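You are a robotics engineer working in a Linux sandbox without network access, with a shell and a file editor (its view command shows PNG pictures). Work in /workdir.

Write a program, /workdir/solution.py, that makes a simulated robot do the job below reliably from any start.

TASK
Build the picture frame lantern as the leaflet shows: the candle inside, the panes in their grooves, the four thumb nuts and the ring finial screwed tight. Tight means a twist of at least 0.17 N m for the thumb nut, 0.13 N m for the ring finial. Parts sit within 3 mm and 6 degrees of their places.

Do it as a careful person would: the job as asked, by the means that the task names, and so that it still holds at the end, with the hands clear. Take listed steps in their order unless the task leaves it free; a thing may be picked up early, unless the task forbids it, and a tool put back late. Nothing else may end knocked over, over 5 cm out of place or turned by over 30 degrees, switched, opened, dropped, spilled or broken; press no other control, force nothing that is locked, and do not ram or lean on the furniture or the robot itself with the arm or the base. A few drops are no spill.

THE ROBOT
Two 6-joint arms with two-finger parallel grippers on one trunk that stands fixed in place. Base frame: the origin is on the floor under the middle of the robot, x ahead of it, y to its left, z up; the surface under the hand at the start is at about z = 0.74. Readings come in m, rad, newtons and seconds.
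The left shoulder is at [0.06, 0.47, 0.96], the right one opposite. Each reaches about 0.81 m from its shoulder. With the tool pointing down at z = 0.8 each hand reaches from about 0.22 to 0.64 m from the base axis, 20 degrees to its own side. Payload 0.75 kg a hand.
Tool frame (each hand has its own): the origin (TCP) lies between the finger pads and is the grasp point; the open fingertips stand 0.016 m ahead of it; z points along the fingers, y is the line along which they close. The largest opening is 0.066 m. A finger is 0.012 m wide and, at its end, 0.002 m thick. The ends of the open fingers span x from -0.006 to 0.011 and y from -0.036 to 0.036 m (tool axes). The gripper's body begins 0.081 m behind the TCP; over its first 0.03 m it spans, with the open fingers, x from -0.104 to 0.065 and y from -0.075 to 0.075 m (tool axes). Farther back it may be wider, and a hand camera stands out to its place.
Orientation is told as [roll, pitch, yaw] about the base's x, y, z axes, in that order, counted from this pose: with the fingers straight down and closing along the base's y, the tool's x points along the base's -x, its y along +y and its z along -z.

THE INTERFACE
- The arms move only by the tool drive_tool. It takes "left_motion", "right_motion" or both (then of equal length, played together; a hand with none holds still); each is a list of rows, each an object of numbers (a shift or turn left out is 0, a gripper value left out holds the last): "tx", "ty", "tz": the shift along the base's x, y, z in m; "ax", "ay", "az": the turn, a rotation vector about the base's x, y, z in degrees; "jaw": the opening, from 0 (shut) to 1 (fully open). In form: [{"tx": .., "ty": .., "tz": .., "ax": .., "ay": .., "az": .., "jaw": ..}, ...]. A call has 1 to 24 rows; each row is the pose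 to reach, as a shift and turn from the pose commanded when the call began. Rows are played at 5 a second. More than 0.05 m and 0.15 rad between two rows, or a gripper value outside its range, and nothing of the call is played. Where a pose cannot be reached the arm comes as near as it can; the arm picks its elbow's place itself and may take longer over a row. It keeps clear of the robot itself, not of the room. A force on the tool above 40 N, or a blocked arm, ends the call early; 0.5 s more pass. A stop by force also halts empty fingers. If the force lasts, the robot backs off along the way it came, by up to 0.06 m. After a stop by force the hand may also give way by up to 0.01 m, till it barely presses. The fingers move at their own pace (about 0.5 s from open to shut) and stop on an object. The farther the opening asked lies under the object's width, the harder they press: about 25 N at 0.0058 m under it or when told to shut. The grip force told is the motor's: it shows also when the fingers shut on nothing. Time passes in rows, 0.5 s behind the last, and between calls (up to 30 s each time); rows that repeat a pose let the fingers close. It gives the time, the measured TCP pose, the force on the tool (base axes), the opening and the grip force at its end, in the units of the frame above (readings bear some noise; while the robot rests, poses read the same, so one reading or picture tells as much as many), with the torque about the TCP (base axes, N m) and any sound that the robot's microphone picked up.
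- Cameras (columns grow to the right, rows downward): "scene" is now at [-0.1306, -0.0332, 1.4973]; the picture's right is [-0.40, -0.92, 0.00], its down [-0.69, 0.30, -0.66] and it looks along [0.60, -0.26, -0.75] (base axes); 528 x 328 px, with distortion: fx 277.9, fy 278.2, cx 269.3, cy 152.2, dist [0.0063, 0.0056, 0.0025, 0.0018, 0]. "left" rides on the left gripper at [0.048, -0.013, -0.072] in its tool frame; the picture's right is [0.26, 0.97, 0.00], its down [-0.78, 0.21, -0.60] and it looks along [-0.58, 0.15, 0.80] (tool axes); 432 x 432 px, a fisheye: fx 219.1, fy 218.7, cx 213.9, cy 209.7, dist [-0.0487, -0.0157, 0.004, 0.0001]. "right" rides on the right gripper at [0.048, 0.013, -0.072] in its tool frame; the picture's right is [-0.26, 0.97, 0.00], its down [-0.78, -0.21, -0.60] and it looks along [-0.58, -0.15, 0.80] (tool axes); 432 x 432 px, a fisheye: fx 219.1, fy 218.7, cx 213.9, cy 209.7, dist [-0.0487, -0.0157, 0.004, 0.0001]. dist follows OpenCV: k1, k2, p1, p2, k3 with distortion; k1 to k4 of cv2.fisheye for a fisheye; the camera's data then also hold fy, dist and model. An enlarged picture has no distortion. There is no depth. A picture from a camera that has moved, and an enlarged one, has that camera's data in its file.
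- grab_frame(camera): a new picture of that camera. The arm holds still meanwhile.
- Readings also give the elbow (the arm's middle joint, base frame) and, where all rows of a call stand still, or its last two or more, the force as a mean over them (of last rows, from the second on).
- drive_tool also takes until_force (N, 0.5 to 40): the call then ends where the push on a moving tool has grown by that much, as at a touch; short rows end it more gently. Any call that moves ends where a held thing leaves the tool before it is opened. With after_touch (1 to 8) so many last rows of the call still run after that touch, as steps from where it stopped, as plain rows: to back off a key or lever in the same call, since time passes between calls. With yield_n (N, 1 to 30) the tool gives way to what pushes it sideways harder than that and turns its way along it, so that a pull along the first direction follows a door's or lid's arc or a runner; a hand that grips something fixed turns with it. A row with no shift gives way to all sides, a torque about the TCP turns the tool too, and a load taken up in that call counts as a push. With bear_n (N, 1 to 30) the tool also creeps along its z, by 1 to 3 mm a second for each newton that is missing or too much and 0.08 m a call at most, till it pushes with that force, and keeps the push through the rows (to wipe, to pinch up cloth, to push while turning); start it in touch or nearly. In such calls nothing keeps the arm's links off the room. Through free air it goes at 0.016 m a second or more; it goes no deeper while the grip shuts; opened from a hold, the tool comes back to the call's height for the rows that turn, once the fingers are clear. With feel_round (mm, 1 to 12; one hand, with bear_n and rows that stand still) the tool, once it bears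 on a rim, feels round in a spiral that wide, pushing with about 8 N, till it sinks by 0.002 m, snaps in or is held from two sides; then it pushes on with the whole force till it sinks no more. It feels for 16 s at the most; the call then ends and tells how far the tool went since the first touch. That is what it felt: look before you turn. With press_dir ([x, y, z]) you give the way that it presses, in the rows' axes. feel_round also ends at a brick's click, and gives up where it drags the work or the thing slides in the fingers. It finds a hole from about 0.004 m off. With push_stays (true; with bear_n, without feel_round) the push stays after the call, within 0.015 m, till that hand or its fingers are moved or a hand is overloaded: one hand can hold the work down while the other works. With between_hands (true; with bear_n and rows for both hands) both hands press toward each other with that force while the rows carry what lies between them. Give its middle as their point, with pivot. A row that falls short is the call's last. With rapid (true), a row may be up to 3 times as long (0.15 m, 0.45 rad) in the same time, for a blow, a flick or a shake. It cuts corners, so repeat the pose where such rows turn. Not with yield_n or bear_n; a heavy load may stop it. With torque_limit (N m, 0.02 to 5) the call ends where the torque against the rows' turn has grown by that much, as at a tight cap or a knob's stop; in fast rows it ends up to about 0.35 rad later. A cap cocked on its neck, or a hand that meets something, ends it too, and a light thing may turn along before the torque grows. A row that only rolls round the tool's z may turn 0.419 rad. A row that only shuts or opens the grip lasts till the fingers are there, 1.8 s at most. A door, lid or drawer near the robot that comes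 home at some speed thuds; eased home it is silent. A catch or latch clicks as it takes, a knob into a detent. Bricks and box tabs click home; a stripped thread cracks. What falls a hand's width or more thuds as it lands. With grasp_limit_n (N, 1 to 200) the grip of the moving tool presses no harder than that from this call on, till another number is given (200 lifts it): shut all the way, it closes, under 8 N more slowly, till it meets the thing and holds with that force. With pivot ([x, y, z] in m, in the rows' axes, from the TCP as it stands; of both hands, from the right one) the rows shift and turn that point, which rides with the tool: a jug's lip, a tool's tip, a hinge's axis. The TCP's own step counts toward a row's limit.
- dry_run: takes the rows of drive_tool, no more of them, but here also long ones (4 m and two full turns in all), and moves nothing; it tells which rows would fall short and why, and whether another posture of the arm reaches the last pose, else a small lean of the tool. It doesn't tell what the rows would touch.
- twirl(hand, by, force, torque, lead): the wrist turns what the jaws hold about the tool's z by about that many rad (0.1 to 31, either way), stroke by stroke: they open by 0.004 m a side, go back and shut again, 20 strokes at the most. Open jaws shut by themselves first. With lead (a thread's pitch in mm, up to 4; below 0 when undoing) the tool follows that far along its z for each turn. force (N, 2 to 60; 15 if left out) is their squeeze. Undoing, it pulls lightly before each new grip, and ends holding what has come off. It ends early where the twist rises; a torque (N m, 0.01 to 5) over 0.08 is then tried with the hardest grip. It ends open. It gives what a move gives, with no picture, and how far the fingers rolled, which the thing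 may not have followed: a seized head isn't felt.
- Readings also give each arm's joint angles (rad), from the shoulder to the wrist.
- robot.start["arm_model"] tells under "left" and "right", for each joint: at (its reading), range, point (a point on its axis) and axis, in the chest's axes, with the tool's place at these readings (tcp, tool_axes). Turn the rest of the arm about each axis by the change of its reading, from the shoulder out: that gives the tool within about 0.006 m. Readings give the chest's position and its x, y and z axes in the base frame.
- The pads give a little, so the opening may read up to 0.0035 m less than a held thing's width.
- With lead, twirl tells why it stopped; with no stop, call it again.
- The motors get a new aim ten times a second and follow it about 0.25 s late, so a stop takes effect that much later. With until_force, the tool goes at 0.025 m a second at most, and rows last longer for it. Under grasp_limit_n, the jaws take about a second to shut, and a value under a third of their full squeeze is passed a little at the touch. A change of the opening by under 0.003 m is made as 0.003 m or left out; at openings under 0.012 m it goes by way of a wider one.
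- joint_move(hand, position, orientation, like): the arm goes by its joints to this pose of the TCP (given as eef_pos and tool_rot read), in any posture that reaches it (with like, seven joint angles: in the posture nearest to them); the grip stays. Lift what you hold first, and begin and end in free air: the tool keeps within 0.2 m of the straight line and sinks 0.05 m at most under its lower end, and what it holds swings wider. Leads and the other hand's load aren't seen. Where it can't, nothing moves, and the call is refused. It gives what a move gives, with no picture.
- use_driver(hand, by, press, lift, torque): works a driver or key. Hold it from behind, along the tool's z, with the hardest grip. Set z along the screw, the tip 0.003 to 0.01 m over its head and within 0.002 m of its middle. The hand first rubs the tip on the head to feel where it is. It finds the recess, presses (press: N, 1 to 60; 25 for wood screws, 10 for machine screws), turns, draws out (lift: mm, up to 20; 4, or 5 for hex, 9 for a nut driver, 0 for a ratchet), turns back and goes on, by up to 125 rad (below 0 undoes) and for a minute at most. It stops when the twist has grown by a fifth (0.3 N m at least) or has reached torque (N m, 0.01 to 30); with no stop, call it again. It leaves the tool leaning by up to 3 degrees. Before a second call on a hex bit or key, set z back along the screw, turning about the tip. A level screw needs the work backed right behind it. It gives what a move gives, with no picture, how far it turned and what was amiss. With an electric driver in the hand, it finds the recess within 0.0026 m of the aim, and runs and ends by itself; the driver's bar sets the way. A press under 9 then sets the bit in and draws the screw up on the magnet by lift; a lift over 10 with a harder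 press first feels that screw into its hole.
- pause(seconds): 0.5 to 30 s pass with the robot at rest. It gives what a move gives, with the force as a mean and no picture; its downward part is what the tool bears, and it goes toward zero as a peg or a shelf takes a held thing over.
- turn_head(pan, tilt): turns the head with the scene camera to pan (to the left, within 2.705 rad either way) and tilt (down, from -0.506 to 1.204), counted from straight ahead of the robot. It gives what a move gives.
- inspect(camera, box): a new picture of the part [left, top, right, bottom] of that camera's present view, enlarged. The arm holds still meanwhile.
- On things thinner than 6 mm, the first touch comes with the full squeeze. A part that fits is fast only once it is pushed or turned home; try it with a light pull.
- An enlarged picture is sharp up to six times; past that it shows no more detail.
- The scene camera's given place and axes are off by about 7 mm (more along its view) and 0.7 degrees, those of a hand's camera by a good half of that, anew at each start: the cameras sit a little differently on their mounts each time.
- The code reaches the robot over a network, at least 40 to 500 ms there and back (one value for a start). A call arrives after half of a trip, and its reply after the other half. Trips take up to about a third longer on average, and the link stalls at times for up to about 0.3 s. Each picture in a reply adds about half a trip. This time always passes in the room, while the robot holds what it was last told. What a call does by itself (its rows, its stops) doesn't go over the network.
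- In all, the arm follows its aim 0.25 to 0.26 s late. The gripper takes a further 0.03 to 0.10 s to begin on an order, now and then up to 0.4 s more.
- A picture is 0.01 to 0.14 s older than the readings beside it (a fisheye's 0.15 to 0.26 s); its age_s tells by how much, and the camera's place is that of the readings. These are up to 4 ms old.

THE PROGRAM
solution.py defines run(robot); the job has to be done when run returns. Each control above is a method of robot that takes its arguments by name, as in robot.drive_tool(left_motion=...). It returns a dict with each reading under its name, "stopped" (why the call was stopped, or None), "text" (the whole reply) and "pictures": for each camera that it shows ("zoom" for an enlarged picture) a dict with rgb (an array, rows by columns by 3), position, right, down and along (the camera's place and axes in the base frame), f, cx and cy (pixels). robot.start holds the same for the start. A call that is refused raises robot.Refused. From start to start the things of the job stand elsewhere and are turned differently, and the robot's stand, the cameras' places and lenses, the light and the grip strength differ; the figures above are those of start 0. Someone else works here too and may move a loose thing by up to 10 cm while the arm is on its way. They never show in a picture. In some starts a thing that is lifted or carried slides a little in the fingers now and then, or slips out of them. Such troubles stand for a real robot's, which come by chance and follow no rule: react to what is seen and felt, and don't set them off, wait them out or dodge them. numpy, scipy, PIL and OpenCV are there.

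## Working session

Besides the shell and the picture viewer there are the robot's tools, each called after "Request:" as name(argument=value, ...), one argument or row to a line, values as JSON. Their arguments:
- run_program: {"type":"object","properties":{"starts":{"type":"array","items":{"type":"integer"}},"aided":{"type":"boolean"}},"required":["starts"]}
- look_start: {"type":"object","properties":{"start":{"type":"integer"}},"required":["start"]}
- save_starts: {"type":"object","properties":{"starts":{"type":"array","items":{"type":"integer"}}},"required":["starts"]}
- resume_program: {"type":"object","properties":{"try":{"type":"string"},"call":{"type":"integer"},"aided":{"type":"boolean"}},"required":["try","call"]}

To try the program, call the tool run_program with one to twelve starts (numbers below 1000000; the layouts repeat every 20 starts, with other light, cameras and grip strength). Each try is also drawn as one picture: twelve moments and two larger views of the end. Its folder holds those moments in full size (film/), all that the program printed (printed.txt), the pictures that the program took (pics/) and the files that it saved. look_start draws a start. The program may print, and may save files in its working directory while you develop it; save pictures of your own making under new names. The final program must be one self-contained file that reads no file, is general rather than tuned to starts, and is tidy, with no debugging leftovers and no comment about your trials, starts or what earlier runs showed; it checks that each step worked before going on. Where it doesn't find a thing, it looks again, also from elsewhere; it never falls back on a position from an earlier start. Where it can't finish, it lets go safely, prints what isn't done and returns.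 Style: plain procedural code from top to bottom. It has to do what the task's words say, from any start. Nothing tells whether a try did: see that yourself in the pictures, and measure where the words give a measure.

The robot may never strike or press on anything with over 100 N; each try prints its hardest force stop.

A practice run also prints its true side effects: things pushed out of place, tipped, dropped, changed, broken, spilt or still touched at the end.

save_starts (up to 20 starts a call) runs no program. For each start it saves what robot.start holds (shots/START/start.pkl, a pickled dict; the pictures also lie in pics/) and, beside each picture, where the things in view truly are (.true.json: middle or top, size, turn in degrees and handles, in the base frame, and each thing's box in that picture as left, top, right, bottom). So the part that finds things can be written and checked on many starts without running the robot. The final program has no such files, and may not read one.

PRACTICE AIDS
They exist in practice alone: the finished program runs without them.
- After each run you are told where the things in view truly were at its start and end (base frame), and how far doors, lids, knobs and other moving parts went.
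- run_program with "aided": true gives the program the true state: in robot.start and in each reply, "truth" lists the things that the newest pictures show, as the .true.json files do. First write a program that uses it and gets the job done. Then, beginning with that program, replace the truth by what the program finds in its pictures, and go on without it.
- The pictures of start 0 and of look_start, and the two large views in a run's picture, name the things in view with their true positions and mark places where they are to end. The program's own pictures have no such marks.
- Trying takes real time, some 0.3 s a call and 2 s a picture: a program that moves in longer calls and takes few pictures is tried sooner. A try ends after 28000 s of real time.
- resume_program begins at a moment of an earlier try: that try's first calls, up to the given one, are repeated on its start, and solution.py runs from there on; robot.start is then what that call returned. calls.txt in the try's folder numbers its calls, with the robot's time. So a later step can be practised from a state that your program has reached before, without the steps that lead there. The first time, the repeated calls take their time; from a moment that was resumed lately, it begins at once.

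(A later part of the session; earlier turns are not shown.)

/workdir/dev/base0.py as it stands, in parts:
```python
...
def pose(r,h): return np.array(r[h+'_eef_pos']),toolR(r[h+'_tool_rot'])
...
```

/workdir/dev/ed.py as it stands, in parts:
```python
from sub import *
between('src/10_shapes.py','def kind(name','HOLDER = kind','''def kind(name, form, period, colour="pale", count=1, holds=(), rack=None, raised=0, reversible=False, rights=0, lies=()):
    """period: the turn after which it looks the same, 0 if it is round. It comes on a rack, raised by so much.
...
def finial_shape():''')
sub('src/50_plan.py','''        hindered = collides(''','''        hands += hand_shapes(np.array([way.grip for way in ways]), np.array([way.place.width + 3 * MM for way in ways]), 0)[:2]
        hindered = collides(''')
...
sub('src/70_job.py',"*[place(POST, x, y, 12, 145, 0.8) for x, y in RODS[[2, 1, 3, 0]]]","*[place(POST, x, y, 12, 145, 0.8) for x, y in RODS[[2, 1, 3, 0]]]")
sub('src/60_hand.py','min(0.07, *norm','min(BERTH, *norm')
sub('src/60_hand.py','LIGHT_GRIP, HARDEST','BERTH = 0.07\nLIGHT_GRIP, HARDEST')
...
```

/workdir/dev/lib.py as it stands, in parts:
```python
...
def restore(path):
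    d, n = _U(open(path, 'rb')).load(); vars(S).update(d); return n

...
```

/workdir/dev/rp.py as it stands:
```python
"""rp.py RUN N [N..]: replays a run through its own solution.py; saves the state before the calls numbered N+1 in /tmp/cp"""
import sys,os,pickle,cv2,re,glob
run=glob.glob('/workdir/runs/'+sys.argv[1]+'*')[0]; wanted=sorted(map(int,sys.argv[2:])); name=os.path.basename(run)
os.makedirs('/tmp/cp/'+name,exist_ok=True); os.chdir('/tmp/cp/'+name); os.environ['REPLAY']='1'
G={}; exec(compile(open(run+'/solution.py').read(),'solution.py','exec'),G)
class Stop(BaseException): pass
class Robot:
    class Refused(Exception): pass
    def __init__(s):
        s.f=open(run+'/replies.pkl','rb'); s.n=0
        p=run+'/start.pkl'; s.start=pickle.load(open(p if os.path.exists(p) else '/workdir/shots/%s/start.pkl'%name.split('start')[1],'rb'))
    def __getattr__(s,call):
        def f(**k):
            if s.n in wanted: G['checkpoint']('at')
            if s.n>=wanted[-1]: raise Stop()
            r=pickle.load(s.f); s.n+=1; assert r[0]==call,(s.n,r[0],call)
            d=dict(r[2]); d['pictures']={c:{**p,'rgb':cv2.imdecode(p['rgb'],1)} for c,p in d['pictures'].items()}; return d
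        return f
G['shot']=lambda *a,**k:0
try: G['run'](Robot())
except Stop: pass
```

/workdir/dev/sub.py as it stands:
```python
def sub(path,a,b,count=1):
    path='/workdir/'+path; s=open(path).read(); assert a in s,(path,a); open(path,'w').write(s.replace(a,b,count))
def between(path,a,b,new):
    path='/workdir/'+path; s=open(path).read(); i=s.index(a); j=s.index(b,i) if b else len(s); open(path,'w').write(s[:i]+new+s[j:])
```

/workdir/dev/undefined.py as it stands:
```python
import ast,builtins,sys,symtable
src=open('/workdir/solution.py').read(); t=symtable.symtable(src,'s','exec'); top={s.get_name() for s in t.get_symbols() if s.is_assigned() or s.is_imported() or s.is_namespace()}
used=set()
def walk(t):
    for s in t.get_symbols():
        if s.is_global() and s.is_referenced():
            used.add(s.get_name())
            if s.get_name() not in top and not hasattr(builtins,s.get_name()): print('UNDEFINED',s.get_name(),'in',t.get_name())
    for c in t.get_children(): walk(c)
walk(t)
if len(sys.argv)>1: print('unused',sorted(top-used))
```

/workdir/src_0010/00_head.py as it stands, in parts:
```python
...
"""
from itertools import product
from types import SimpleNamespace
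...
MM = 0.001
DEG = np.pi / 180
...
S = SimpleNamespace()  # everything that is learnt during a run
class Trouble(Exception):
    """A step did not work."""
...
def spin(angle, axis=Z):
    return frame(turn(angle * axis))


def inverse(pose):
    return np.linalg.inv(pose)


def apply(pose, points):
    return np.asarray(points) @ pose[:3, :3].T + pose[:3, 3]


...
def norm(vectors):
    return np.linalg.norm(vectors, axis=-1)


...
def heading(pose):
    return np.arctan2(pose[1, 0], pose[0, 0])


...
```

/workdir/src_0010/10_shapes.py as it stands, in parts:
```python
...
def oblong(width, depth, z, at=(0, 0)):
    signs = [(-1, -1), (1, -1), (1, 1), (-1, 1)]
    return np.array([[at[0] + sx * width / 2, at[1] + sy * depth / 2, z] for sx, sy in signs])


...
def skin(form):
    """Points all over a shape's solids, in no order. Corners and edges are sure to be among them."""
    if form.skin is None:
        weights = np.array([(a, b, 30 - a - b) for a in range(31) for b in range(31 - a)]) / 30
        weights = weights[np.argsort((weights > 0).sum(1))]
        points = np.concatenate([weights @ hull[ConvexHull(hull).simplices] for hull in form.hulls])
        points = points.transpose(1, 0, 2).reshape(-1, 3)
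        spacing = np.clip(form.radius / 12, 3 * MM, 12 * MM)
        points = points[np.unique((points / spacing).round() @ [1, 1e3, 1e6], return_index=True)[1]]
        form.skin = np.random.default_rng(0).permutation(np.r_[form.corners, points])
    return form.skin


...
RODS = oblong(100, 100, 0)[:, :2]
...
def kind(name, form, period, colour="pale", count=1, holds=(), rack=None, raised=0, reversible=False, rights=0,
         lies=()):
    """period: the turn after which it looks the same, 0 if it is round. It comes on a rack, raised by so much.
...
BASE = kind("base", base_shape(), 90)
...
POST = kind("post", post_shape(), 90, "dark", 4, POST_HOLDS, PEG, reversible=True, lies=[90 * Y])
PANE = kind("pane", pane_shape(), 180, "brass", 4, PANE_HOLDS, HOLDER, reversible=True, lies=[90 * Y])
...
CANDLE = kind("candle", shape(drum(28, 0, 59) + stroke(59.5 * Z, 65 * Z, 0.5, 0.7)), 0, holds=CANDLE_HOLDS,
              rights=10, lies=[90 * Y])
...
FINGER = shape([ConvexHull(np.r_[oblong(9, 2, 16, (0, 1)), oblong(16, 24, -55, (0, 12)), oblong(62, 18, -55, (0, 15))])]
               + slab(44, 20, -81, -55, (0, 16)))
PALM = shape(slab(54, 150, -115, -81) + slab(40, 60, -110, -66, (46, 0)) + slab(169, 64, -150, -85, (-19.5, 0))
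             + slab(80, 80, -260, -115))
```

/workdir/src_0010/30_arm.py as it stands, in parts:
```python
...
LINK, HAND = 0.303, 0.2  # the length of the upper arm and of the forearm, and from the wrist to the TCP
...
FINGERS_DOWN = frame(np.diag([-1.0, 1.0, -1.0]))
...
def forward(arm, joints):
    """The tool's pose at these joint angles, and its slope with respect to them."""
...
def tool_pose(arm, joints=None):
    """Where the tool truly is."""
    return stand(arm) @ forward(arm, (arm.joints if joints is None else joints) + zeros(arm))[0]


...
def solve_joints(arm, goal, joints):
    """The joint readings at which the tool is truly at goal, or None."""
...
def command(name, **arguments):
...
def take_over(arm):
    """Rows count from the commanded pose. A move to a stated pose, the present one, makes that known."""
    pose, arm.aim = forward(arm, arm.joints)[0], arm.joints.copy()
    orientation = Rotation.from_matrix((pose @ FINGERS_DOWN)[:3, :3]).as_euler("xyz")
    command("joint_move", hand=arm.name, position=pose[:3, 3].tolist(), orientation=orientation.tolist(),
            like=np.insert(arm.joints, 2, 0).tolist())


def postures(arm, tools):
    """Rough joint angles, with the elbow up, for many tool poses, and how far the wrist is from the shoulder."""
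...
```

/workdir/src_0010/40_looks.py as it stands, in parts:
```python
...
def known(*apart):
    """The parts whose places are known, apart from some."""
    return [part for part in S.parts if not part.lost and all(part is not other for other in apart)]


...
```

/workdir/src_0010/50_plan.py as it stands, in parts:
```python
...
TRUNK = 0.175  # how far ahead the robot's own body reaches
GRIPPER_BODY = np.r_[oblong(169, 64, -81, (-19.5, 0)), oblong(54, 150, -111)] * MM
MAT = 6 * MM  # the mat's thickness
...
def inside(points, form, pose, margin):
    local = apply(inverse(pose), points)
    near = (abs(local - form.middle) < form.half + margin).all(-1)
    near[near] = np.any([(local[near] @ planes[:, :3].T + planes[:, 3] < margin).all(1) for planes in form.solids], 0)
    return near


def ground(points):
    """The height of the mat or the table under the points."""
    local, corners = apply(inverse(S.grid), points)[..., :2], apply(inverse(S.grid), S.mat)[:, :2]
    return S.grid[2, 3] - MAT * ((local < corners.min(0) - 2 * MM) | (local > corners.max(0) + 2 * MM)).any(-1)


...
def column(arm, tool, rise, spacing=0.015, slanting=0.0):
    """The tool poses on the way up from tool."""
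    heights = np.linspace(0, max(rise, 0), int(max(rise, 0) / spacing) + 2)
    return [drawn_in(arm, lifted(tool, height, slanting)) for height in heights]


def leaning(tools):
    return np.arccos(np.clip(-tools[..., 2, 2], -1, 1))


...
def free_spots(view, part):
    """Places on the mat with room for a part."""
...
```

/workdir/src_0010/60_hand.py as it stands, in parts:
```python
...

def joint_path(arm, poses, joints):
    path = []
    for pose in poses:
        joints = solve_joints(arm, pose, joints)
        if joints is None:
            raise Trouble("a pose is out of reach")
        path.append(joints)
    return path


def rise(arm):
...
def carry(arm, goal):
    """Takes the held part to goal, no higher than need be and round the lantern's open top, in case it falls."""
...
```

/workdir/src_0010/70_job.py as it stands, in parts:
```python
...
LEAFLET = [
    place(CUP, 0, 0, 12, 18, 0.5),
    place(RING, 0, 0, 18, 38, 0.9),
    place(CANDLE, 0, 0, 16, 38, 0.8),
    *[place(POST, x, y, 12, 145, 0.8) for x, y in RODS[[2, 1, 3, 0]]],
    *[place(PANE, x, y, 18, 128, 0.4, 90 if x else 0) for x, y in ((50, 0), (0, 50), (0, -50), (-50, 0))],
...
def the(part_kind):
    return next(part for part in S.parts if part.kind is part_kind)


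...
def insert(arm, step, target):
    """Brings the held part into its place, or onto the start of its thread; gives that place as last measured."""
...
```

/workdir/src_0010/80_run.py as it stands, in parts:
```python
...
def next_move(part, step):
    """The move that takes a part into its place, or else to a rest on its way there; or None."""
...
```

View /tmp/t90.png

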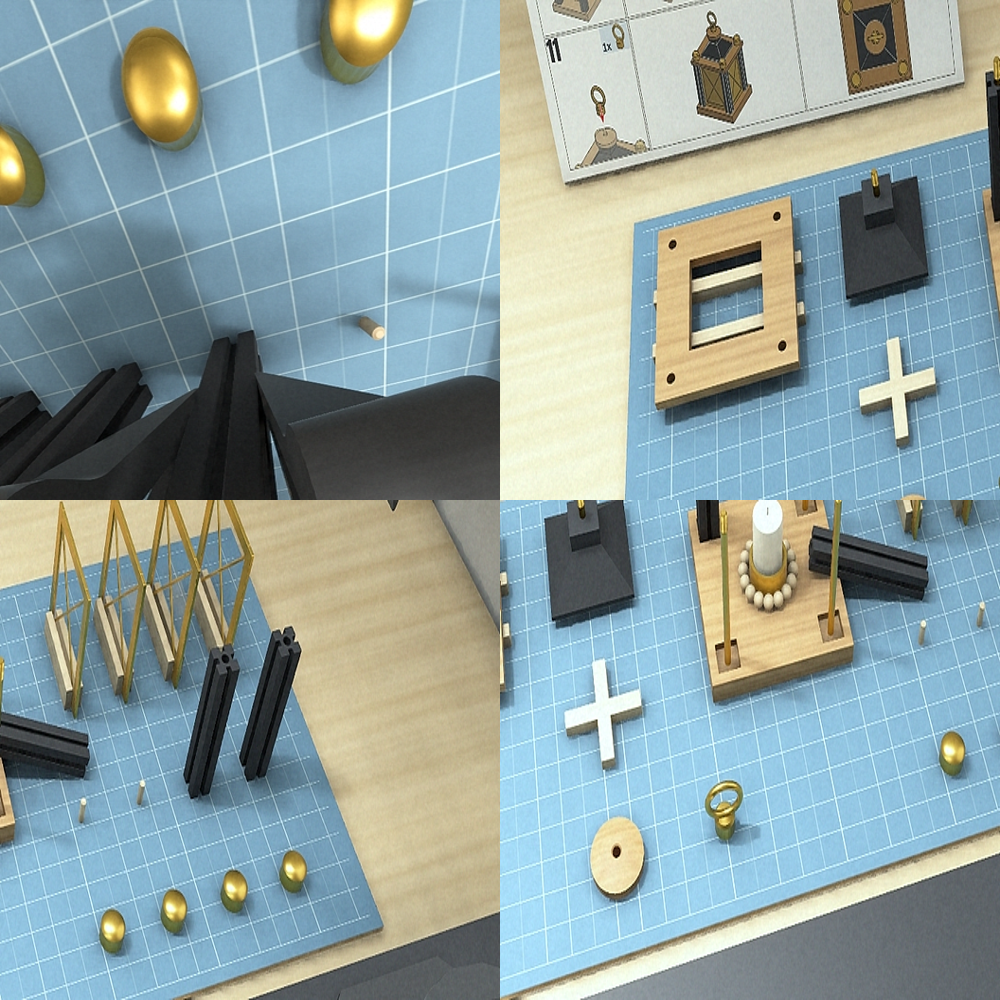

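```bash
cd /workdir/dev; cat > t90b.py <<'EOF'
exec(open('lib.py').read())
for n in (432,491,549):
    restore(glob.glob(f'/workdir/runs/051_start90/cp_{n:04d}_trouble.pkl')[0])
    arm=S.builder; T=tool_pose(arm); print(n,'tool',T[:3,3]*1000,'z',T[:3,2],'opening',arm.opening*1000)
    for at in RODS:
        p=apply(the(BASE).pose,np.r_[at,145]*MM); print('  rod top in tool',apply(inverse(T),p)*1000)
    for p in S.parts:
        if p.kind in (POST,PANE,CANDLE):
            c=apply(inverse(T)@p.pose,p.kind.bulk.corners)*1000
            if norm(c).min()<190 : print('  ',p.kind.name,p.built,'top corners',c[c[:,2]<c[:,2].min()+25][:4].round(0).tolist())
EOF
python3 t90b.py
```

```text
432 tool [ 442.67 -218.13  808.81] z [-0.01  0.06 -1.  ] opening 36.0
  rod top in tool [ 20.56 -51.73 -88.58]
  rod top in tool [ 43.63  45.56 -89.86]
  rod top in tool [140.79  22.6  -84.07]
  rod top in tool [117.72 -74.69 -82.79]
   post False top corners [[-196.0, -28.0, -72.0], [-192.0, -9.0, -72.0], [-173.0, -13.0, -71.0], [-177.0, -32.0, -71.0]]
   post False top corners [[-83.0, -14.0, 30.0], [-83.0, 6.0, 31.0], [35.0, -13.0, 32.0], [32.0, -13.0, 12.0]]
   post True top corners [[128.0, 16.0, -68.0], [133.0, 35.0, -68.0], [152.0, 30.0, -67.0], [147.0, 11.0, -66.0]]
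   pane False top corners [[-122.0, 43.0, -62.0], [-102.0, 127.0, -63.0], [-99.0, 127.0, -62.0], [-119.0, 43.0, -62.0]]
   pane False top corners [[-69.0, 31.0, -58.0], [-48.0, 115.0, -60.0], [-45.0, 114.0, -59.0], [-66.0, 30.0, -58.0]]
   candle True top corners [[80.0, 1.0, -17.0], [82.0, 0.0, -17.0], [84.0, -1.0, -16.0], [86.0, -2.0, -16.0]]
491 tool [ 448.51 -190.93  825.9 ] z [ 0.04  0.32 -0.95] opening 36.0
  rod top in tool [-12.25  51.35 -71.77]
  rod top in tool [-35.89 -45.72 -67.58]
  rod top in tool [-127.65  -22.    -35.69]
  rod top in tool [-104.01   75.08  -39.88]
   post False top corners [[119.0, -8.0, 15.0], [121.0, -7.0, 34.0], [121.0, 12.0, 34.0], [118.0, 12.0, 14.0]]
   post True top corners [[-111.0, -15.0, -23.0], [-116.0, -35.0, -22.0], [-134.0, -30.0, -16.0], [-129.0, -11.0, -17.0]]
   pane False top corners [[132.0, -45.0, -85.0], [111.0, -129.0, -81.0], [109.0, -128.0, -80.0], [129.0, -44.0, -84.0]]
   pane False top corners [[82.0, -32.0, -68.0], [61.0, -116.0, -64.0], [58.0, -115.0, -63.0], [79.0, -31.0, -67.0]]
   candle True top corners [[-51.0, -2.0, 13.0], [-53.0, -1.0, 14.0], [-54.0, -0.0, 14.0], [-56.0, 1.0, 15.0]]
549 tool [ 445.53 -201.13  824.3 ] z [-0.01  0.16 -0.99] opening 36.0
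  rod top in tool [-11.08  51.58 -72.11]
  rod top in tool [-33.82 -45.79 -73.47]
  rod top in tool [-130.07  -23.53  -57.93]
  rod top in tool [-107.33   73.84  -56.57]
   post False top corners [[104.0, -8.0, 35.0], [103.0, 12.0, 35.0], [-12.0, -10.0, 28.0], [-13.0, -10.0, 48.0]]
   post True top corners [[-116.0, -17.0, -43.0], [-120.0, -36.0, -43.0], [-139.0, -32.0, -40.0], [-135.0, -13.0, -39.0]]
   pane False top corners [[135.0, -43.0, -61.0], [115.0, -127.0, -62.0], [112.0, -126.0, -62.0], [132.0, -42.0, -61.0]]
   pane False top corners [[82.0, -31.0, -53.0], [62.0, -115.0, -54.0], [59.0, -114.0, -53.0], [79.0, -30.0, -52.0]]
   candle True top corners [[-63.0, -3.0, 4.0], [-65.0, -2.0, 4.0], [-67.0, -2.0, 5.0], [-69.0, -0.0, 5.0]]
```

```bash
cd /workdir/dev; cat > t90c.py <<'EOF'
exec(open('lib.py').read())
from scipy.spatial import cKDTree
def skin2(form,mx,central):
    weights = np.array([(a, b, 30 - a - b) for a in range(31) for b in range(31 - a)]) / 30
    weights = weights[np.argsort((weights > 0).sum(1))]
    points = np.concatenate([weights @ hull[ConvexHull(hull).simplices] for hull in form.hulls])
    points = points.transpose(1, 0, 2).reshape(-1, 3)
    spacing = np.clip(form.radius / 12, 3 * MM, mx * MM)
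    points = points[np.unique((points / spacing).round() @ [1, 1e3, 1e6], return_index=True)[1]]
    return np.r_[form.corners, points]
for mx in (12,10,8,7,6):
    P=skin2(PALM,mx,False)*1000
    low=P[P[:,2]>-95]
    g=np.array([(x,y) for x in np.arange(-104,65,1.) for y in np.arange(-75,75,1.) if abs(x)<27 or abs(y)<32])
    d=cKDTree(low[:,:2]).query(g)[0]
    print(mx,len(P),d.max(),(d>8).mean(), 'at (-12,51)',cKDTree(low[:,:2]).query([-12,51])[0],cKDTree(low[:,:2]).query([20.5,-51.7])[0])
print(len(skin(FINGER)),FINGER.radius)
EOF
python3 t90c.py; grep -n "def hand_shapes" -A12 ../src/*.py
```

```text
12 1212 12.041594578792296 0.04194520907065146 at (-12,51) 7.717512552629896 7.289718787443034
10 1474 9.759098319004671 0.015860532179840084 at (-12,51) 1.16619037896906 3.478505426185215
8 2124 9.008884503644166 0.00406344212871936 at (-12,51) 4.176122603564219 6.718630812896333
7 2874 7.502666192761079 0.0 at (-12,51) 4.317406628984582 3.3615472627943257
6 3826 7.413201437675609 0.0 at (-12,51) 4.044749683231337 2.024845673131666
652 0.05482016052512068
../src/40_looks.py:262:def hand_shapes(tool, opening, margin):
../src/40_looks.py-263-    fingers = [moved(pose, (pose[..., :3, 1].T * opening / 2).T) for pose in (tool, tool @ spin(np.pi))]
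../src/40_looks.py-264-    return [(FINGER, pose, margin) for pose in fingers] + [(PALM, tool, margin)]
../src/40_looks.py-265-
../src/40_looks.py-266-
../src/40_looks.py-267-def in_the_way(parts, own=None):
../src/40_looks.py-268-    """What may hide some parts from the scene camera, or from the camera of the arm own."""
../src/40_looks.py-269-    others = [(other.kind.form, other.pose, 0.5 * MM) for other in known(*parts)]
../src/40_looks.py-270-    for arm in S.arms:
../src/40_looks.py-271-        shapes = hand_shapes(tool_pose(arm), arm.opening, 1.0 * MM if arm is own else 3 * MM)
../src/40_looks.py-272-        others += shapes[:2] if arm is own else shapes
../src/40_looks.py-273-    return others
../src/40_looks.py-274-
```

```bash
cd /workdir/dev; python3 - <<'EOF'
from sub import *
sub('src/10_shapes.py','np.clip(form.radius / 12, 3 * MM, 12 * MM)','np.clip(form.radius / 12, 3 * MM, 7 * MM)')
EOF
cat > t90d.py <<'EOF'
exec(open('lib.py').read())
restore('/workdir/runs/051_start90/cp_0762_trouble.pkl')
arm=S.builder; print(arm.held.kind.name, arm.joints, arm.limits.T)
step=LEAFLET[7]; step.support=the(BASE); step.part=arm.held
def jp(arm,poses,joints):
    for p in poses:
        j=solve_joints(arm,p,joints); r=postures(arm,p[None]); print(p[:3,3]*1000,leaning(p)/DEG,j,r[0][0] if j is None else '',r[1])
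        if j is not None: joints=j
    raise SystemExit
joint_path=jp
target=step.support.pose@step.pose@spin(np.pi)
print(heading(target@arm.grip@FINGERS_DOWN)/DEG)
carry(arm, column(arm, target @ arm.grip, step.entry + 0.025)[-1])
EOF
python3 t90d.py
```

```text
pane [0.25 0.25 2.43 2.27 0.44 1.83] [[-3.05 -1.82  0.03 -3.05 -1.83 -3.05]
 [ 3.05  1.22  3.11  3.05  2.2   3.05]]
-89.56971385462397
carry pane [166.37 176.54 182.57 183.03 177.77 167.92 155.71 143.88 163.7  171.54 173.59]
[ 449.9  -285.98  859.12] 48.771780790561316 [0.25 0.2  2.42 2.18 0.41 1.93]  [0.27]
[ 449.9  -285.98  873.23] 48.771780790561316 [0.25 0.15 2.42 2.08 0.38 2.04]  [0.27]
[ 449.9  -285.98  887.33] 48.771780790561316 [0.25 0.1  2.41 1.96 0.35 2.17]  [0.27]
[ 449.9  -285.98  901.44] 48.771780790561316 [0.25 0.06 2.4  1.83 0.33 2.32]  [0.27]
[ 449.9  -285.98  915.54] 48.771780790561316 [0.26 0.01 2.38 1.68 0.32 2.47]  [0.28]
[ 449.9  -285.98  929.65] 48.771780790561316 [ 0.26 -0.03  2.37  1.52  0.32  2.64]  [0.28]
[ 449.9  -285.98  943.76] 48.771780790561316 [ 0.26 -0.06  2.35  1.37  0.33  2.8 ]  [0.29]
[ 449.9  -285.98  957.86] 48.771780790561316 [ 0.26 -0.1   2.33  1.23  0.34  2.95]  [0.29]
[ 449.9  -285.98  971.97] 48.771780790561316 None [ 0.25 -0.15  2.3   1.06  0.37  3.13] [0.3]
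[ 449.9  -285.98  986.07] 48.771780790561316 None [ 0.26 -0.18  2.28  0.95  0.4  -3.03] [0.31]
[ 449.9  -285.98 1000.18] 48.771780790561316 None [ 0.26 -0.2   2.25  0.86  0.43 -2.93] [0.31]
[ 452.36 -279.55 1000.18] 53.33433104054187 [ 0.21 -0.15  2.27  1.19  0.48  2.9 ]  [0.31]
[ 454.82 -273.13 1000.18] 57.21693264174677 [ 0.17 -0.11  2.26  1.35  0.59  2.6 ]  [0.31]
[ 457.28 -266.7  1000.18] 60.33496621126082 [ 0.13 -0.05  2.23  1.41  0.72  2.39]  [0.32]
[ 459.74 -260.28 1000.18] 62.614015206357536 [0.11 0.01 2.19 1.42 0.83 2.25]  [0.33]
[ 462.2  -253.85 1000.18] 63.9960332163632 [0.09 0.07 2.13 1.39 0.94 2.15]  [0.35]
[ 464.66 -247.43 1000.18] 64.44507386401749 [0.09 0.13 2.05 1.33 1.03 2.08]  [0.36]
[ 467.12 -241.   1000.18] 63.95130920959038 [0.09 0.19 1.97 1.27 1.11 2.03]  [0.38]
[ 469.58 -234.58 1000.18] 62.53230644165328 [0.11 0.24 1.87 1.19 1.18 1.99]  [0.41]
[ 472.04 -228.15 1000.18] 60.23121410764458 [0.13 0.28 1.78 1.11 1.25 1.97]  [0.43]
[ 474.49 -221.73 1000.18] 57.11235167081013 [0.16 0.32 1.68 1.02 1.3  1.96]  [0.45]
[ 476.95 -215.3  1000.18] 53.25531419186672 [0.19 0.36 1.58 0.93 1.35 1.95]  [0.47]
[ 479.41 -208.88 1000.18] 48.74886182687461 [0.22 0.39 1.49 0.84 1.39 1.96]  [0.48]
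[ 481.87 -202.45 1000.18] 43.68560097997234 [0.26 0.42 1.4  0.74 1.43 1.96]  [0.5]
[ 484.33 -196.03 1000.18] 38.15800326389944 [0.31 0.45 1.31 0.64 1.46 1.98]  [0.51]
[ 486.79 -189.6  1011.58] 32.255876685079954 [0.35 0.47 1.2  0.53 1.52 2.02]  [0.53]
[ 489.25 -183.18 1028.78] 26.06512054666456 [0.4  0.49 1.08 0.43 1.6  2.07]  [0.55]
[ 491.71 -176.75 1040.38] 19.66747180972704 [0.46 0.52 0.96 0.32 1.66 2.11]  [0.56]
[ 494.17 -170.33 1040.38] 13.140938833424208 [0.51 0.55 0.89 0.2  1.69 2.13]  [0.57]
[ 496.63 -163.9  1040.38] 6.560662204880179 [0.56 0.58 0.83 0.09 1.72 2.17]  [0.58]
[ 499.09 -157.48 1040.38] 8.537736462515939e-07 [ 0.61  0.61  0.77 -0.03  1.74  2.2 ]  [0.58]
[ 499.09 -157.48 1030.  ] 8.537736462515939e-07 [ 0.61  0.6   0.82 -0.03  1.7   2.2 ]  [0.58]
[ 499.09 -157.48 1019.62] 8.537736462515939e-07 [ 0.61  0.59  0.87 -0.03  1.66  2.2 ]  [0.57]
```

```bash
cd /workdir; grep -n "TROUBLE\|DROPPED\|HUNT\|CONFIRM\|PLAN\|RELAY\|REPLY\|settle" runs/051_start92/log.txt | sed 's/  */ /g; s/np.float64//g' | cut -c1-260 | tail -32; tail -5 runs/051_start92/printed.txt | cut -c1-400; ls runs/051_start92/*.pkl | tail -12
```

```text
1037:[1327 2088s] TROUBLE the roof is not in the hand
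1051:[1352 2122s] HUNT roof [477.91 -76.92 766.05] 0.2 0.48 0.19 [607.88 -89.64 760.81] [0.82 0.01 0.57]
1056:[1361 2154s] HUNT roof [413. -52.5 766.05] 0.68 0.74 0.83 [491.7 -40.5 735.28] [-0. -0. 1.]
1060:[1373 2183s] CONFIRM roof [((311.0169633872763), (0.9999999927226754)), ((-68.68227358741804), (-0.9994643657170753))] [0.76 0.62 0.64 0.63] [491.23 -40.59 34.59] [-0. -0. 1.]
1061:[1384 2187s] RELAY roof left 10.9 [ 0. 0. 42.] [0.3 0.08 0.74] yaw 89.98 0.05 lean 35.0 35.0 tilt 0.0 0.0 open 44.0
1064:[1390 2202s] settle 0 [ 2.78 -0.09 3.47 0.49 -8.68 3.48] [-2.54 3.49 -9.47 -2.11 4.14 2.37]
1065:[1391 2204s] settle 1 [-1.63 -0.89 -0.05 2.24 0.16 -2.76] [-0.64 3.11 -9.15 -3.8 4.7 3.78]
1066:[1392 2206s] settle 2 [ 0.44 0.98 -1.88 -0.62 2.64 -0.33] [-2.16 5.02 -8.8 -0.97 4.75 0.48]
1074:[1406 2231s] PLAN roof right 3.38 [ 0. 0. 42.] [ 0.44 -0.17 0.86] yaw 89.96 -5.17 lean 10.0 10.0 tilt 0.0 0.0 open 44.0
1077:[1413 2245s] settle 0 [ 0.44 -0.02 -3.75 -8.93 1.72 2.2 ] [ 0.82 3.31 -13.04 -0.49 7.66 1.16]
1078:[1414 2247s] settle 1 [-0.83 -0.37 -2.66 -4.44 -2.22 -0.7 ] [ 2.34 5.4 -11.98 -3.28 6.24 3.78]
1079:[1415 2249s] settle 2 [-0.13 -1.54 -1.17 -3.21 0.45 -0.1 ] [ 2.02 3.9 -6.75 -3.73 4.44 3.48]
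1080:[1416 2251s] settle 3 [ 1.89 1.02 1.32 8.66 -3.7 2.53] [ 0.52 2.33 -5.78 -3.01 -0.41 -0.14]
1089:[1427 2265s] settle 0 [-0.98 -0.88 -0.21 0.08 6.83 -2.64] [-0.91 -0.74 -2.84 0.16 1.51 -1.24]
1090:[1428 2266s] settle 1 [ 0.14 -0.28 -0.55 -2.07 -3.02 -1.66] [-0.09 -0.86 -1.26 -2.44 -0.11 1.52]
1098:[1437 2275s] PLAN hood right 0.03 [0. 0. 6.5] [ 0.44 -0.17 0.91] yaw -0.1 -5.11 lean 0.07 0.0 tilt 0.07 0.0 open 62.0
1101:[1442 2284s] settle 0 [-1.62 -0.3 -1.01 -1.96 2.42 3.87] [ 1.11 0.86 -3.04 -1.5 3.48 0.74]
1102:[1443 2286s] settle 1 [-0.12 1.18 1.46 7.04 -2.27 -0.55] [ 1.56 -1.86 -0.94 -0.83 -0.34 1.2 ]
1103:[1444 2288s] settle 2 [-0.35 -0.53 -0.49 -2.81 3.59 1.92] [ 1.18 -0.84 -1.85 0.59 2.02 -1.01]
1109:[1448 2295s] DROPPED hood [ 441.65 -172.11 960.14]
1110:[1448 2295s] TROUBLE the hood is not in the hand
1124:[1475 2331s] HUNT hood [ 441.67 -172.1 766.05] 0.7 0.66 0.81 [285.43 -22.49 747.24] [ 0. 0.01 -1. ]
1129:[1490 2363s] CONFIRM hood [((151.4007851144994), (-0.9999973024171129)), ((120.83853213068846), (0.9999977971604896))] [0.45 0.68 0.74 0.92 0.57] [285.71 -22.56 5.12] [ 0. 0. -1.]
1130:[1501 2367s] RELAY hood left 20.86 [0. 0. 3.] [ 0.32 -0.04 0.76] yaw 19.88 -134.95 lean 39.87 50.0 tilt 179.87 90.0 open 62.0
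1133:[1507 2398s] settle 0 [ 0.6 -2.18 1.75 -5.43 -5.28 -1.36] [-1.22 3.49 -4.19 -1.06 4.51 1.62]
1134:[1508 2400s] settle 1 [-0.01 0.23 1.38 -4.37 -5.06 -0.25] [-1.11 -1.79 3.39 -1.23 -0.05 -1.68]
1135:[1509 2402s] settle 2 [-0.66 1.02 0.93 -1.08 1.23 -0.66] [-1.46 -5.48 9.68 -0.27 -1.29 -4.17]
1140:[1533 2436s] RELAY hood right 10.03 [0. 0. 6.5] [ 0.33 -0.05 0.75] yaw -126.43 0.03 lean 33.32 20.0 tilt 90.04 40.0 open 62.0
1143:[1541 2464s] REPLY drive_tool ["right hand out of reach, approached as far as the arm can: row 6 (row 6: the arm would meet the robot's body; short by 0.003 m and 0.0 rad)", "right joints allow a turn about the tool's z of: [0.0, -1.047]"]
1144:[1541 2464s] TROUBLE the right arm was stopped on its way
1145:[1545 2469s] TROUBLE it found no way there; nothing moved
1146:[1549 2473s] TROUBLE it found no way there; nothing moved
    return self._answer()
           ~~~~~~~~~~~~^^
Refused: it found no way there; nothing moved
runs/051_start92/hunt_0432.pkl
runs/051_start92/hunt_0543.pkl
runs/051_start92/hunt_0625.pkl
runs/051_start92/hunt_0660.pkl
runs/051_start92/hunt_0744.pkl
runs/051_start92/hunt_0892.pkl
runs/051_start92/hunt_1227.pkl
runs/051_start92/hunt_1352.pkl
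runs/051_start92/hunt_1361.pkl
runs/051_start92/hunt_1475.pkl
runs/051_start92/sag.pkl
runs/051_start92/start.pkl
```

```bash
cd /workdir/dev; ls ../runs/051_start92/cp_15*; sed -n '1536,1560p' ../runs/051_start92/calls.txt; cat > t92.py <<'EOF'
exec(open('lib.py').read())
for f in sorted(glob.glob('/workdir/runs/051_start92/cp_15*trouble.pkl')):
    restore(f)
    arm=S.builder; T=tool_pose(arm); print(f[-18:],arm.held, arm.joints, T[:3,3]*1000, 'z',T[:3,2],'x',T[:3,0])
    F=forward(arm,arm.joints)[0]; print(' wrist',(F[:3,3]-HAND*F[:3,2])*1000,'body min x',apply(F,GRIPPER_BODY)[:,0].min(), apply(F,PALM.corners)[:,0].min())
EOF
python3 t92.py; grep -rh "robot's body\|would meet" ../runs/*/log.txt | sed 's/  */ /g' | cut -c1-200 | sort | uniq | head -20
```

```text
../runs/051_start92/cp_1541_trouble.pkl
../runs/051_start92/cp_1545_trouble.pkl
../runs/051_start92/cp_1549_trouble.pkl
1536 2460.0 s drive_tool
1537 2460.1 s inspect
1538 2460.4 s inspect
1539 2460.6 s inspect
1540 2462.1 s drive_tool
1541 2464.1 s drive_tool
1542 2465.0 s joint_move
1543 2465.9 s drive_tool
1544 2467.1 s drive_tool
1545 2468.6 s drive_tool
1546 2469.6 s joint_move
1547 2470.5 s drive_tool
1548 2471.8 s drive_tool
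1549 2473.2 s drive_tool
1550 2474.3 s joint_move
1551 2475.1 s drive_tool
1552 2476.3 s drive_tool
1553 2477.8 s drive_tool
p_1541_trouble.pkl None [ 1.27  0.53  1.84 -0.95  0.55 -1.98] [304.54 -44.2  798.81] z [ 0.52  0.2  -0.83] x [0.51 0.7  0.5 ]
 wrist [183.51 -76.33 976.16] body min x 0.1639873661440029 0.10474365334832203
p_1545_trouble.pkl None [ 1.27  0.53  1.84 -0.95  0.55 -1.98] [304.72 -44.82 797.78] z [ 0.52  0.2  -0.83] x [0.51 0.7  0.49]
 wrist [183.83 -76.87 975.23] body min x 0.16417573023397605 0.10509540641846862
p_1549_trouble.pkl None [ 1.27  0.53  1.84 -0.95  0.55 -1.98] [304.71 -45.57 796.98] z [ 0.52  0.2  -0.83] x [0.51 0.7  0.49]
 wrist [183.87 -77.15 974.58] body min x 0.1641975419368858 0.10513156370941498
[1541 2464s] REPLY drive_tool ["right hand out of reach, approached as far as the arm can: row 6 (row 6: the arm would meet the robot's body; short by 0.003 m and 0.0 rad)", "right joints allow a turn
```

```bash
cd /workdir/dev; python3 - <<'EOF'
from sub import *
sub('src/50_plan.py','GRIPPER_BODY = np.r_[oblong(169, 64, -81, (-19.5, 0)), oblong(54, 150, -111)] * MM','GRIPPER_BODY = np.r_[oblong(169, 64, -81, (-19.5, 0)), oblong(54, 150, -111), oblong(60, 60, -200)] * MM')
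sub('src/30_arm.py','''    command("joint_move", hand=arm.name, position=pose[:3, 3].tolist(), orientation=orientation.tolist(),
            like=np.insert(arm.joints, 2, 0).tolist())''','''    with suppress(S.robot.Refused):
        command("joint_move", hand=arm.name, position=pose[:3, 3].tolist(), orientation=orientation.tolist(),
                like=np.insert(arm.joints, 2, 0).tolist())''')
sub('src/00_head.py','from itertools import product','from contextlib import suppress\nfrom itertools import product')
sub('src/60_hand.py','''def joint_path(arm, poses, joints):
    path = []
    for pose in poses:
        joints = solve_joints(arm, pose, joints)
        if joints is None:
            raise Trouble("a pose is out of reach")
        path.append(joints)
    return path
''','''def joint_path(arm, poses, joints):
    """The joint readings for tool poses, onward from joints. The tool rolls aside where the wrist is at its limit."""
    path = [joints]
    for pose in poses:
        options = (solve_joints(arm, pose @ spin(aside), path[-1]) for aside in (0, 0.3, -0.3, 0.6, -0.6))
        path.append(next((joints for joints in options if joints is not None), None))
        if path[-1] is None:
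            raise Trouble("a pose is out of reach")
    return path[1:]
''')
EOF
cd ..; for d in runs/*; do [ -f $d/log.txt ] || continue; grep -q "DROPPED" $d/log.txt && continue; t=$(grep "TROUBLE" $d/log.txt | sed 's/.*TROUBLE//; s/the //; s/is not in the hand/SLIP/' | uniq | head -6 | tr '\n' ';'); n=$(grep -c "PLAN" $d/log.txt); echo "$(basename $d) plans=$n $t"; done | awk '$2!="plans=0"' | tail -90 | cut -c1-200
```

```text
015_start1 plans=4 
017_start1 plans=4  pane is not where it was;
018_start1 plans=1 
020_start1 plans=6  stop;
023_start2 plans=2  beaded ring is not where it was;
024_start3 plans=10  right arm was stopped on its way;
025_start1 plans=13  post is not where it was; base is not where it was;
025_start2 plans=12  left arm was stopped on its way; thumb nut is off its thread;
025_start4 plans=12 
025_start5 plans=11  right arm was stopped on its way; crown plate cannot be reached;
029_start4 plans=5 
030_start4 plans=3 
034_start21 plans=9  base is not where it was; pane sits askew in the hand;
034_start22 plans=14  pane sits askew in the hand; pane is not where it was;
034_start24 plans=19  candle cup is not where it was; ring finial cannot be reached;
034_start25 plans=13  thumb nut SLIP;
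034_start26 plans=14  pane sits askew in the hand; pane is not where it was;
034_start27 plans=14  pane sits askew in the hand; pane is not where it was;
036_start24 plans=1 
038_start52 plans=20  post SLIP;
038_start53 plans=4  post SLIP; post cannot be reached;
038_start54 plans=2  candle cup is not where it was; beaded ring does not go in; there is no room for beaded ring;
038_start55 plans=20  thumb nut SLIP; roof SLIP;
038_start56 plans=19 
038_start57 plans=20  thumb nut SLIP;
040_start60 plans=19 
040_start61 plans=13  thumb nut SLIP; thumb nut is off its thread; thumb nut SLIP; thumb nut is off its thread;
040_start62 plans=19 
040_start63 plans=20  candle cup is not where it was; thumb nut is off its thread;
040_start64 plans=21  post SLIP; crown plate is not seated;
040_start65 plans=19 
040_start66 plans=2  candle cup is not where it was; beaded ring is not seated; beaded ring is not in sight;
040_start67 plans=19 
041_start61 plans=21  thumb nut SLIP; base is not where it was;
041_start63 plans=19 
043_start61 plans=1 
046_start82 plans=19 
046_start83 plans=19 
046_start84 plans=19 
046_start85 plans=6  post SLIP; right arm was stopped on its way;
046_start86 plans=19  crown plate SLIP;
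046_start87 plans=19 
046_start88 plans=21  crown plate is not seated; thumb nut is not where it was;
050_start85 plans=1 
```

```bash
cd /workdir/dev; ls ../runs/046_start82/cp_*step* | head -30; cat > t93.py <<'EOF'
exec(open('lib.py').read())
class Stop(Exception): pass
def withdraw(arm): pass
def panorama(): return S.overview
for run in sys.argv[1:]:
    out=[]
    for n in range(1,19):
        f=glob.glob(f'/workdir/runs/{run}/cp_*_step{n}.pkl')
        if not f: continue
        restore(f[0]); step=LEAFLET[n]; step.support=the(step.on)
        part=min((p for p in S.parts if p.kind is step.kind and not p.built),key=lambda p:norm(p.pose[:3,3]-the(BASE).pose[:3,3]))
        t=time.time(); w=next_move(part,step)
        out.append(f"{step.kind.name.split()[-1]}:{'NONE' if w is None else ('R' if w.rest else '')+'%.1f'%w.cost}({time.time()-t:.0f}s)")
    print(run,' '.join(out),flush=True)
EOF
(python3 t93.py 046_start82 046_start83 046_start84 & python3 t93.py 046_start86 046_start87 046_start88; wait); grep -h "PLAN\|RELAY" ../runs/046_start82/log.txt | awk '{print $3,$4,$5,$6,$7}' | tr '\n' ';'
```

```text
../runs/046_start82/cp_0133_step1.pkl
../runs/046_start82/cp_0159_step2.pkl
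../runs/046_start82/cp_0217_step3.pkl
../runs/046_start82/cp_0249_step4.pkl
../runs/046_start82/cp_0280_step5.pkl
../runs/046_start82/cp_0310_step6.pkl
../runs/046_start82/cp_0340_step7.pkl
../runs/046_start82/cp_0371_step8.pkl
../runs/046_start82/cp_0402_step9.pkl
../runs/046_start82/cp_0430_step10.pkl
../runs/046_start82/cp_0459_step11.pkl
../runs/046_start82/cp_0518_step12.pkl
../runs/046_start82/cp_0593_step13.pkl
../runs/046_start82/cp_0669_step14.pkl
../runs/046_start82/cp_0760_step15.pkl
../runs/046_start82/cp_0832_step16.pkl
../runs/046_start82/cp_0859_step17.pkl
../runs/046_start82/cp_0895_step18.pkl
../runs/046_start82/cp_1061_step19.pkl
RELAY candle cup left 0.18;PLAN candle cup right 0.08;PLAN beaded ring right 1.18;RELAY candle left 0.43 [;PLAN candle right 0.38 [;PLAN post right 2.36 [;PLAN post right 0.04 [;PLAN post right 0.04 [;PLAN post right 0.05 [;PLAN pane right 1.48 [;PLAN pane right 0.56 [;PLAN pane right 0.08 [;PLAN pane right 0.55 [;RELAY crown plate left 3.81;PLAN crown plate right 3.76;PLAN thumb nut right 1.6;PLAN thumb nut right 0.02;PLAN thumb nut right 0.03;PLAN thumb nut right 0.02;PLAN roof right 8.49 [;PLAN hood right 0.03 [0.;RELAY ring finial right 2.49;PLAN ring finial right 0.02;Traceback (most recent call last):
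  File "/workdir/dev/t93.py", line 12, in <module>
    t=time.time(); w=next_move(part,step)
                     ~~~~~~~~~^^^^^^^^^^^
  File "/workdir/src/80_run.py", line 37, in next_move
    S.overview = panorama()
                 ~~~~~~~~^^
  File "/workdir/dev/t93.py", line 4, in panorama
    def panorama(): return S.overview
                           ^^^^^^^^^^
AttributeError: 'types.SimpleNamespace' object has no attribute 'overview'
Traceback (most recent call last):
  File "/workdir/dev/t93.py", line 12, in <module>
    t=time.time(); w=next_move(part,step)
                     ~~~~~~~~~^^^^^^^^^^^
  File "/workdir/src/80_run.py", line 37, in next_move
    S.overview = panorama()
                 ~~~~~~~~^^
  File "/workdir/dev/t93.py", line 4, in panorama
    def panorama(): return S.overview
                           ^^^^^^^^^^
AttributeError: 'types.SimpleNamespace' object has no attribute 'overview'
```

```bash
cd /workdir/dev; python3 - <<'EOF'
s=open('t93.py').read()
s=s.replace("def panorama(): return S.overview","def panorama(): return None\ndef free_spots(view,part):\n    g=np.array([[x,y,S.grid[2,3]] for x in np.arange(0.26,0.55,0.008) for y in np.arange(-0.4,0.2,0.008)]); r=abs(part.kind.form.corners[:,:2]).max()+0.008\n    ok=np.all([ground(g+[dx*r,dy*r,0])==S.grid[2,3] for dx in (1,-1) for dy in (1,-1)],0)\n    for o in known(part): ok&=~inside(g+[0,0,0.005],o.kind.bulk,o.pose,r)\n    return g[ok]")
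open('t93.py','w').write(s)
EOF
(python3 t93.py 046_start82 046_start83 046_start84 & python3 t93.py 046_start86 046_start87 046_start88; wait)
```

```text
046_start86 ring:1.2(1s) candle:R0.0(8s) post:2.3(0s) post:0.0(0s) post:0.0(0s) post:0.0(0s) pane:1.5(0s) pane:0.6(0s) pane:0.1(0s) pane:0.5(0s) plate:R3.5(2s) nut:1.5(0s) nut:0.0(0s) nut:0.0(0s) nut:0.0(0s) roof:8.6(0s) hood:0.0(1s) finial:0.5(1s)
046_start82 ring:1.2(1s) candle:R0.0(9s) post:2.4(1s) post:0.0(0s) post:0.0(0s) post:0.1(0s) pane:1.5(0s) pane:0.6(0s) pane:0.1(0s) pane:0.6(0s) plate:R2.6(2s) nut:1.6(0s) nut:0.0(0s) nut:0.0(0s) nut:0.0(0s) roof:8.5(0s) hood:0.0(1s) finial:R3.9(2s)
046_start87 ring:1.3(0s) candle:R0.0(7s) post:2.1(0s) post:0.0(0s) post:0.0(0s) post:0.1(0s) pane:1.5(0s) pane:0.3(0s) pane:0.1(0s) pane:0.6(0s) plate:R3.5(1s) nut:1.4(0s) nut:0.0(0s) nut:0.0(0s) nut:0.0(0s) roof:9.0(0s) hood:0.0(0s) finial:R3.4(2s)
046_start83 ring:1.2(0s) candle:R0.0(8s) post:2.4(0s) post:0.0(0s) post:0.0(0s) post:0.1(0s) pane:1.5(0s) pane:0.5(0s) pane:0.1(0s) pane:0.5(0s) plate:R3.5(1s) nut:1.5(0s) nut:0.0(0s) nut:0.0(0s) nut:0.0(0s) roof:8.5(0s) hood:0.0(1s) finial:0.5(0s)
046_start84 ring:1.1(0s) candle:R0.1(9s) post:2.3(0s) post:0.0(0s) post:0.0(0s) post:0.1(0s) pane:1.7(0s) pane:0.6(0s) pane:0.1(0s) pane:0.5(0s) plate:R4.4(1s) nut:1.7(0s) nut:0.0(0s) nut:0.0(0s) nut:0.0(0s) roof:8.3(0s) hood:0.0(0s) finial:0.5(0s)
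046_start88 ring:1.6(0s) candle:R0.0(8s) post:2.6(0s) post:0.0(0s) post:0.0(0s) post:0.0(0s) pane:1.6(0s) pane:0.8(0s) pane:0.1(0s) pane:0.5(0s) plate:R3.1(1s) nut:1.8(0s) nut:0.0(0s) nut:0.0(0s) nut:0.0(0s) roof:12.2(0s) hood:0.0(0s) finial:R1.5(3s)
```

```bash
cd /workdir; cat dev/build.sh dev/none.py; bash dev/build.sh dev/none.py; tail -30 solution.py | head -40; df -h /workdir | tail -1
```

```text
#!/bin/bash
# usage: build.sh [experiment file]
cd /workdir
cat src/*.py > solution.py
if [ -n "$1" ]; then cat dev/devtools.py "$1" >> solution.py; fi
python3 -c "import ast;ast.parse(open('/workdir/solution.py').read())"
python3 dev/undefined.py

        k = size / (hi - lo).max(); M = np.c_[np.eye(2) * k, size / 2 - k * (lo + hi) / 2]
        im = cv2.warpAffine(view.rgb.clip(0, 255).astype(np.uint8), M, (size, size), flags=cv2.INTER_CUBIC)
        for u in project(view, p) * k + M[:, 2] if len(p) else []: cv2.circle(im, (int(u[0] * 16), int(u[1] * 16)), 16, (255, 0, 0), -1, cv2.LINE_AA, 4)
        ims.append(im)
    os.makedirs('shots', exist_ok=True); _N[2] += 1
    cv2.imwrite(f'shots/{_N[0]:04d}_{tag}.jpg'.replace(' ', '_'), np.concatenate(ims, 1)[..., ::-1])
class _P(pickle.Pickler):
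    def persistent_id(self, o):
        for k in KINDS+[HOLDER,CROSS,BARS,PEG]:
            if o is k: return k.name
class _U(pickle.Unpickler):
    def persistent_load(self, n): return [k for k in KINDS+[HOLDER,CROSS,BARS,PEG] if k.name == n][0]
def checkpoint(tag):
    _P(open(f'cp_{_N[0]:04d}_{tag}.pkl'.replace(' ', '_'), 'wb')).dump(({**{k: v for k, v in vars(S).items() if k not in ('robot','overview')}, '_steps':[st.part for st in LEAFLET]}, _N[0]))
def restore(path):
    d, n = _U(open(path, 'rb')).load(); vars(S).update(d); _N[0] = n
    for st,p in zip(LEAFLET,d['_steps']): st.part=p
_set_up = set_up
def set_up(robot):
    if not os.environ.get('REPLAY'): pickle.dump({k: v for k, v in robot.start.items() if k != 'truth'}, open('start.pkl', 'wb'))
    _set_up(robot)
def _keep(name, k, r):
    d = {a: b for a, b in r.items() if a not in ('pictures', 'truth', 'arm_model')}
    d['pictures'] = {c: {**p, 'rgb': cv2.imencode('.png', np.asarray(p['rgb'], np.uint8), [cv2.IMWRITE_PNG_COMPRESSION, 1])[1]} for c, p in (r.get('pictures') or {}).items()}
    if not os.environ.get('REPLAY'): pickle.dump((name, k, d), open('replies.pkl', 'ab'))
def _sag(arm, ways): pickle.dump((arm.name, _N[0], ways, arm.aim - arm.joints, arm.joints.copy(), arm.held and arm.held.kind.name), open('sag.pkl', 'ab'))
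def keep_views(views, part):
    keep = [({k: (v.clip(0, 255).astype(np.uint8) if k == 'rgb' else v) for k, v in vars(one).items() if k in ('rgb', 'pose', 'told', 'focal', 'centre', 'fisheye')}, [(pose, margin) for _, pose, margin in others]) for one, others in views]
    pickle.dump((keep, [i for i, p in enumerate(S.parts) if p is part][0]), open(f'hunt_{_N[0]:04d}.pkl', 'wb')); checkpoint('hunt')

/dev/vda        252G   35G   47G  43% /
```

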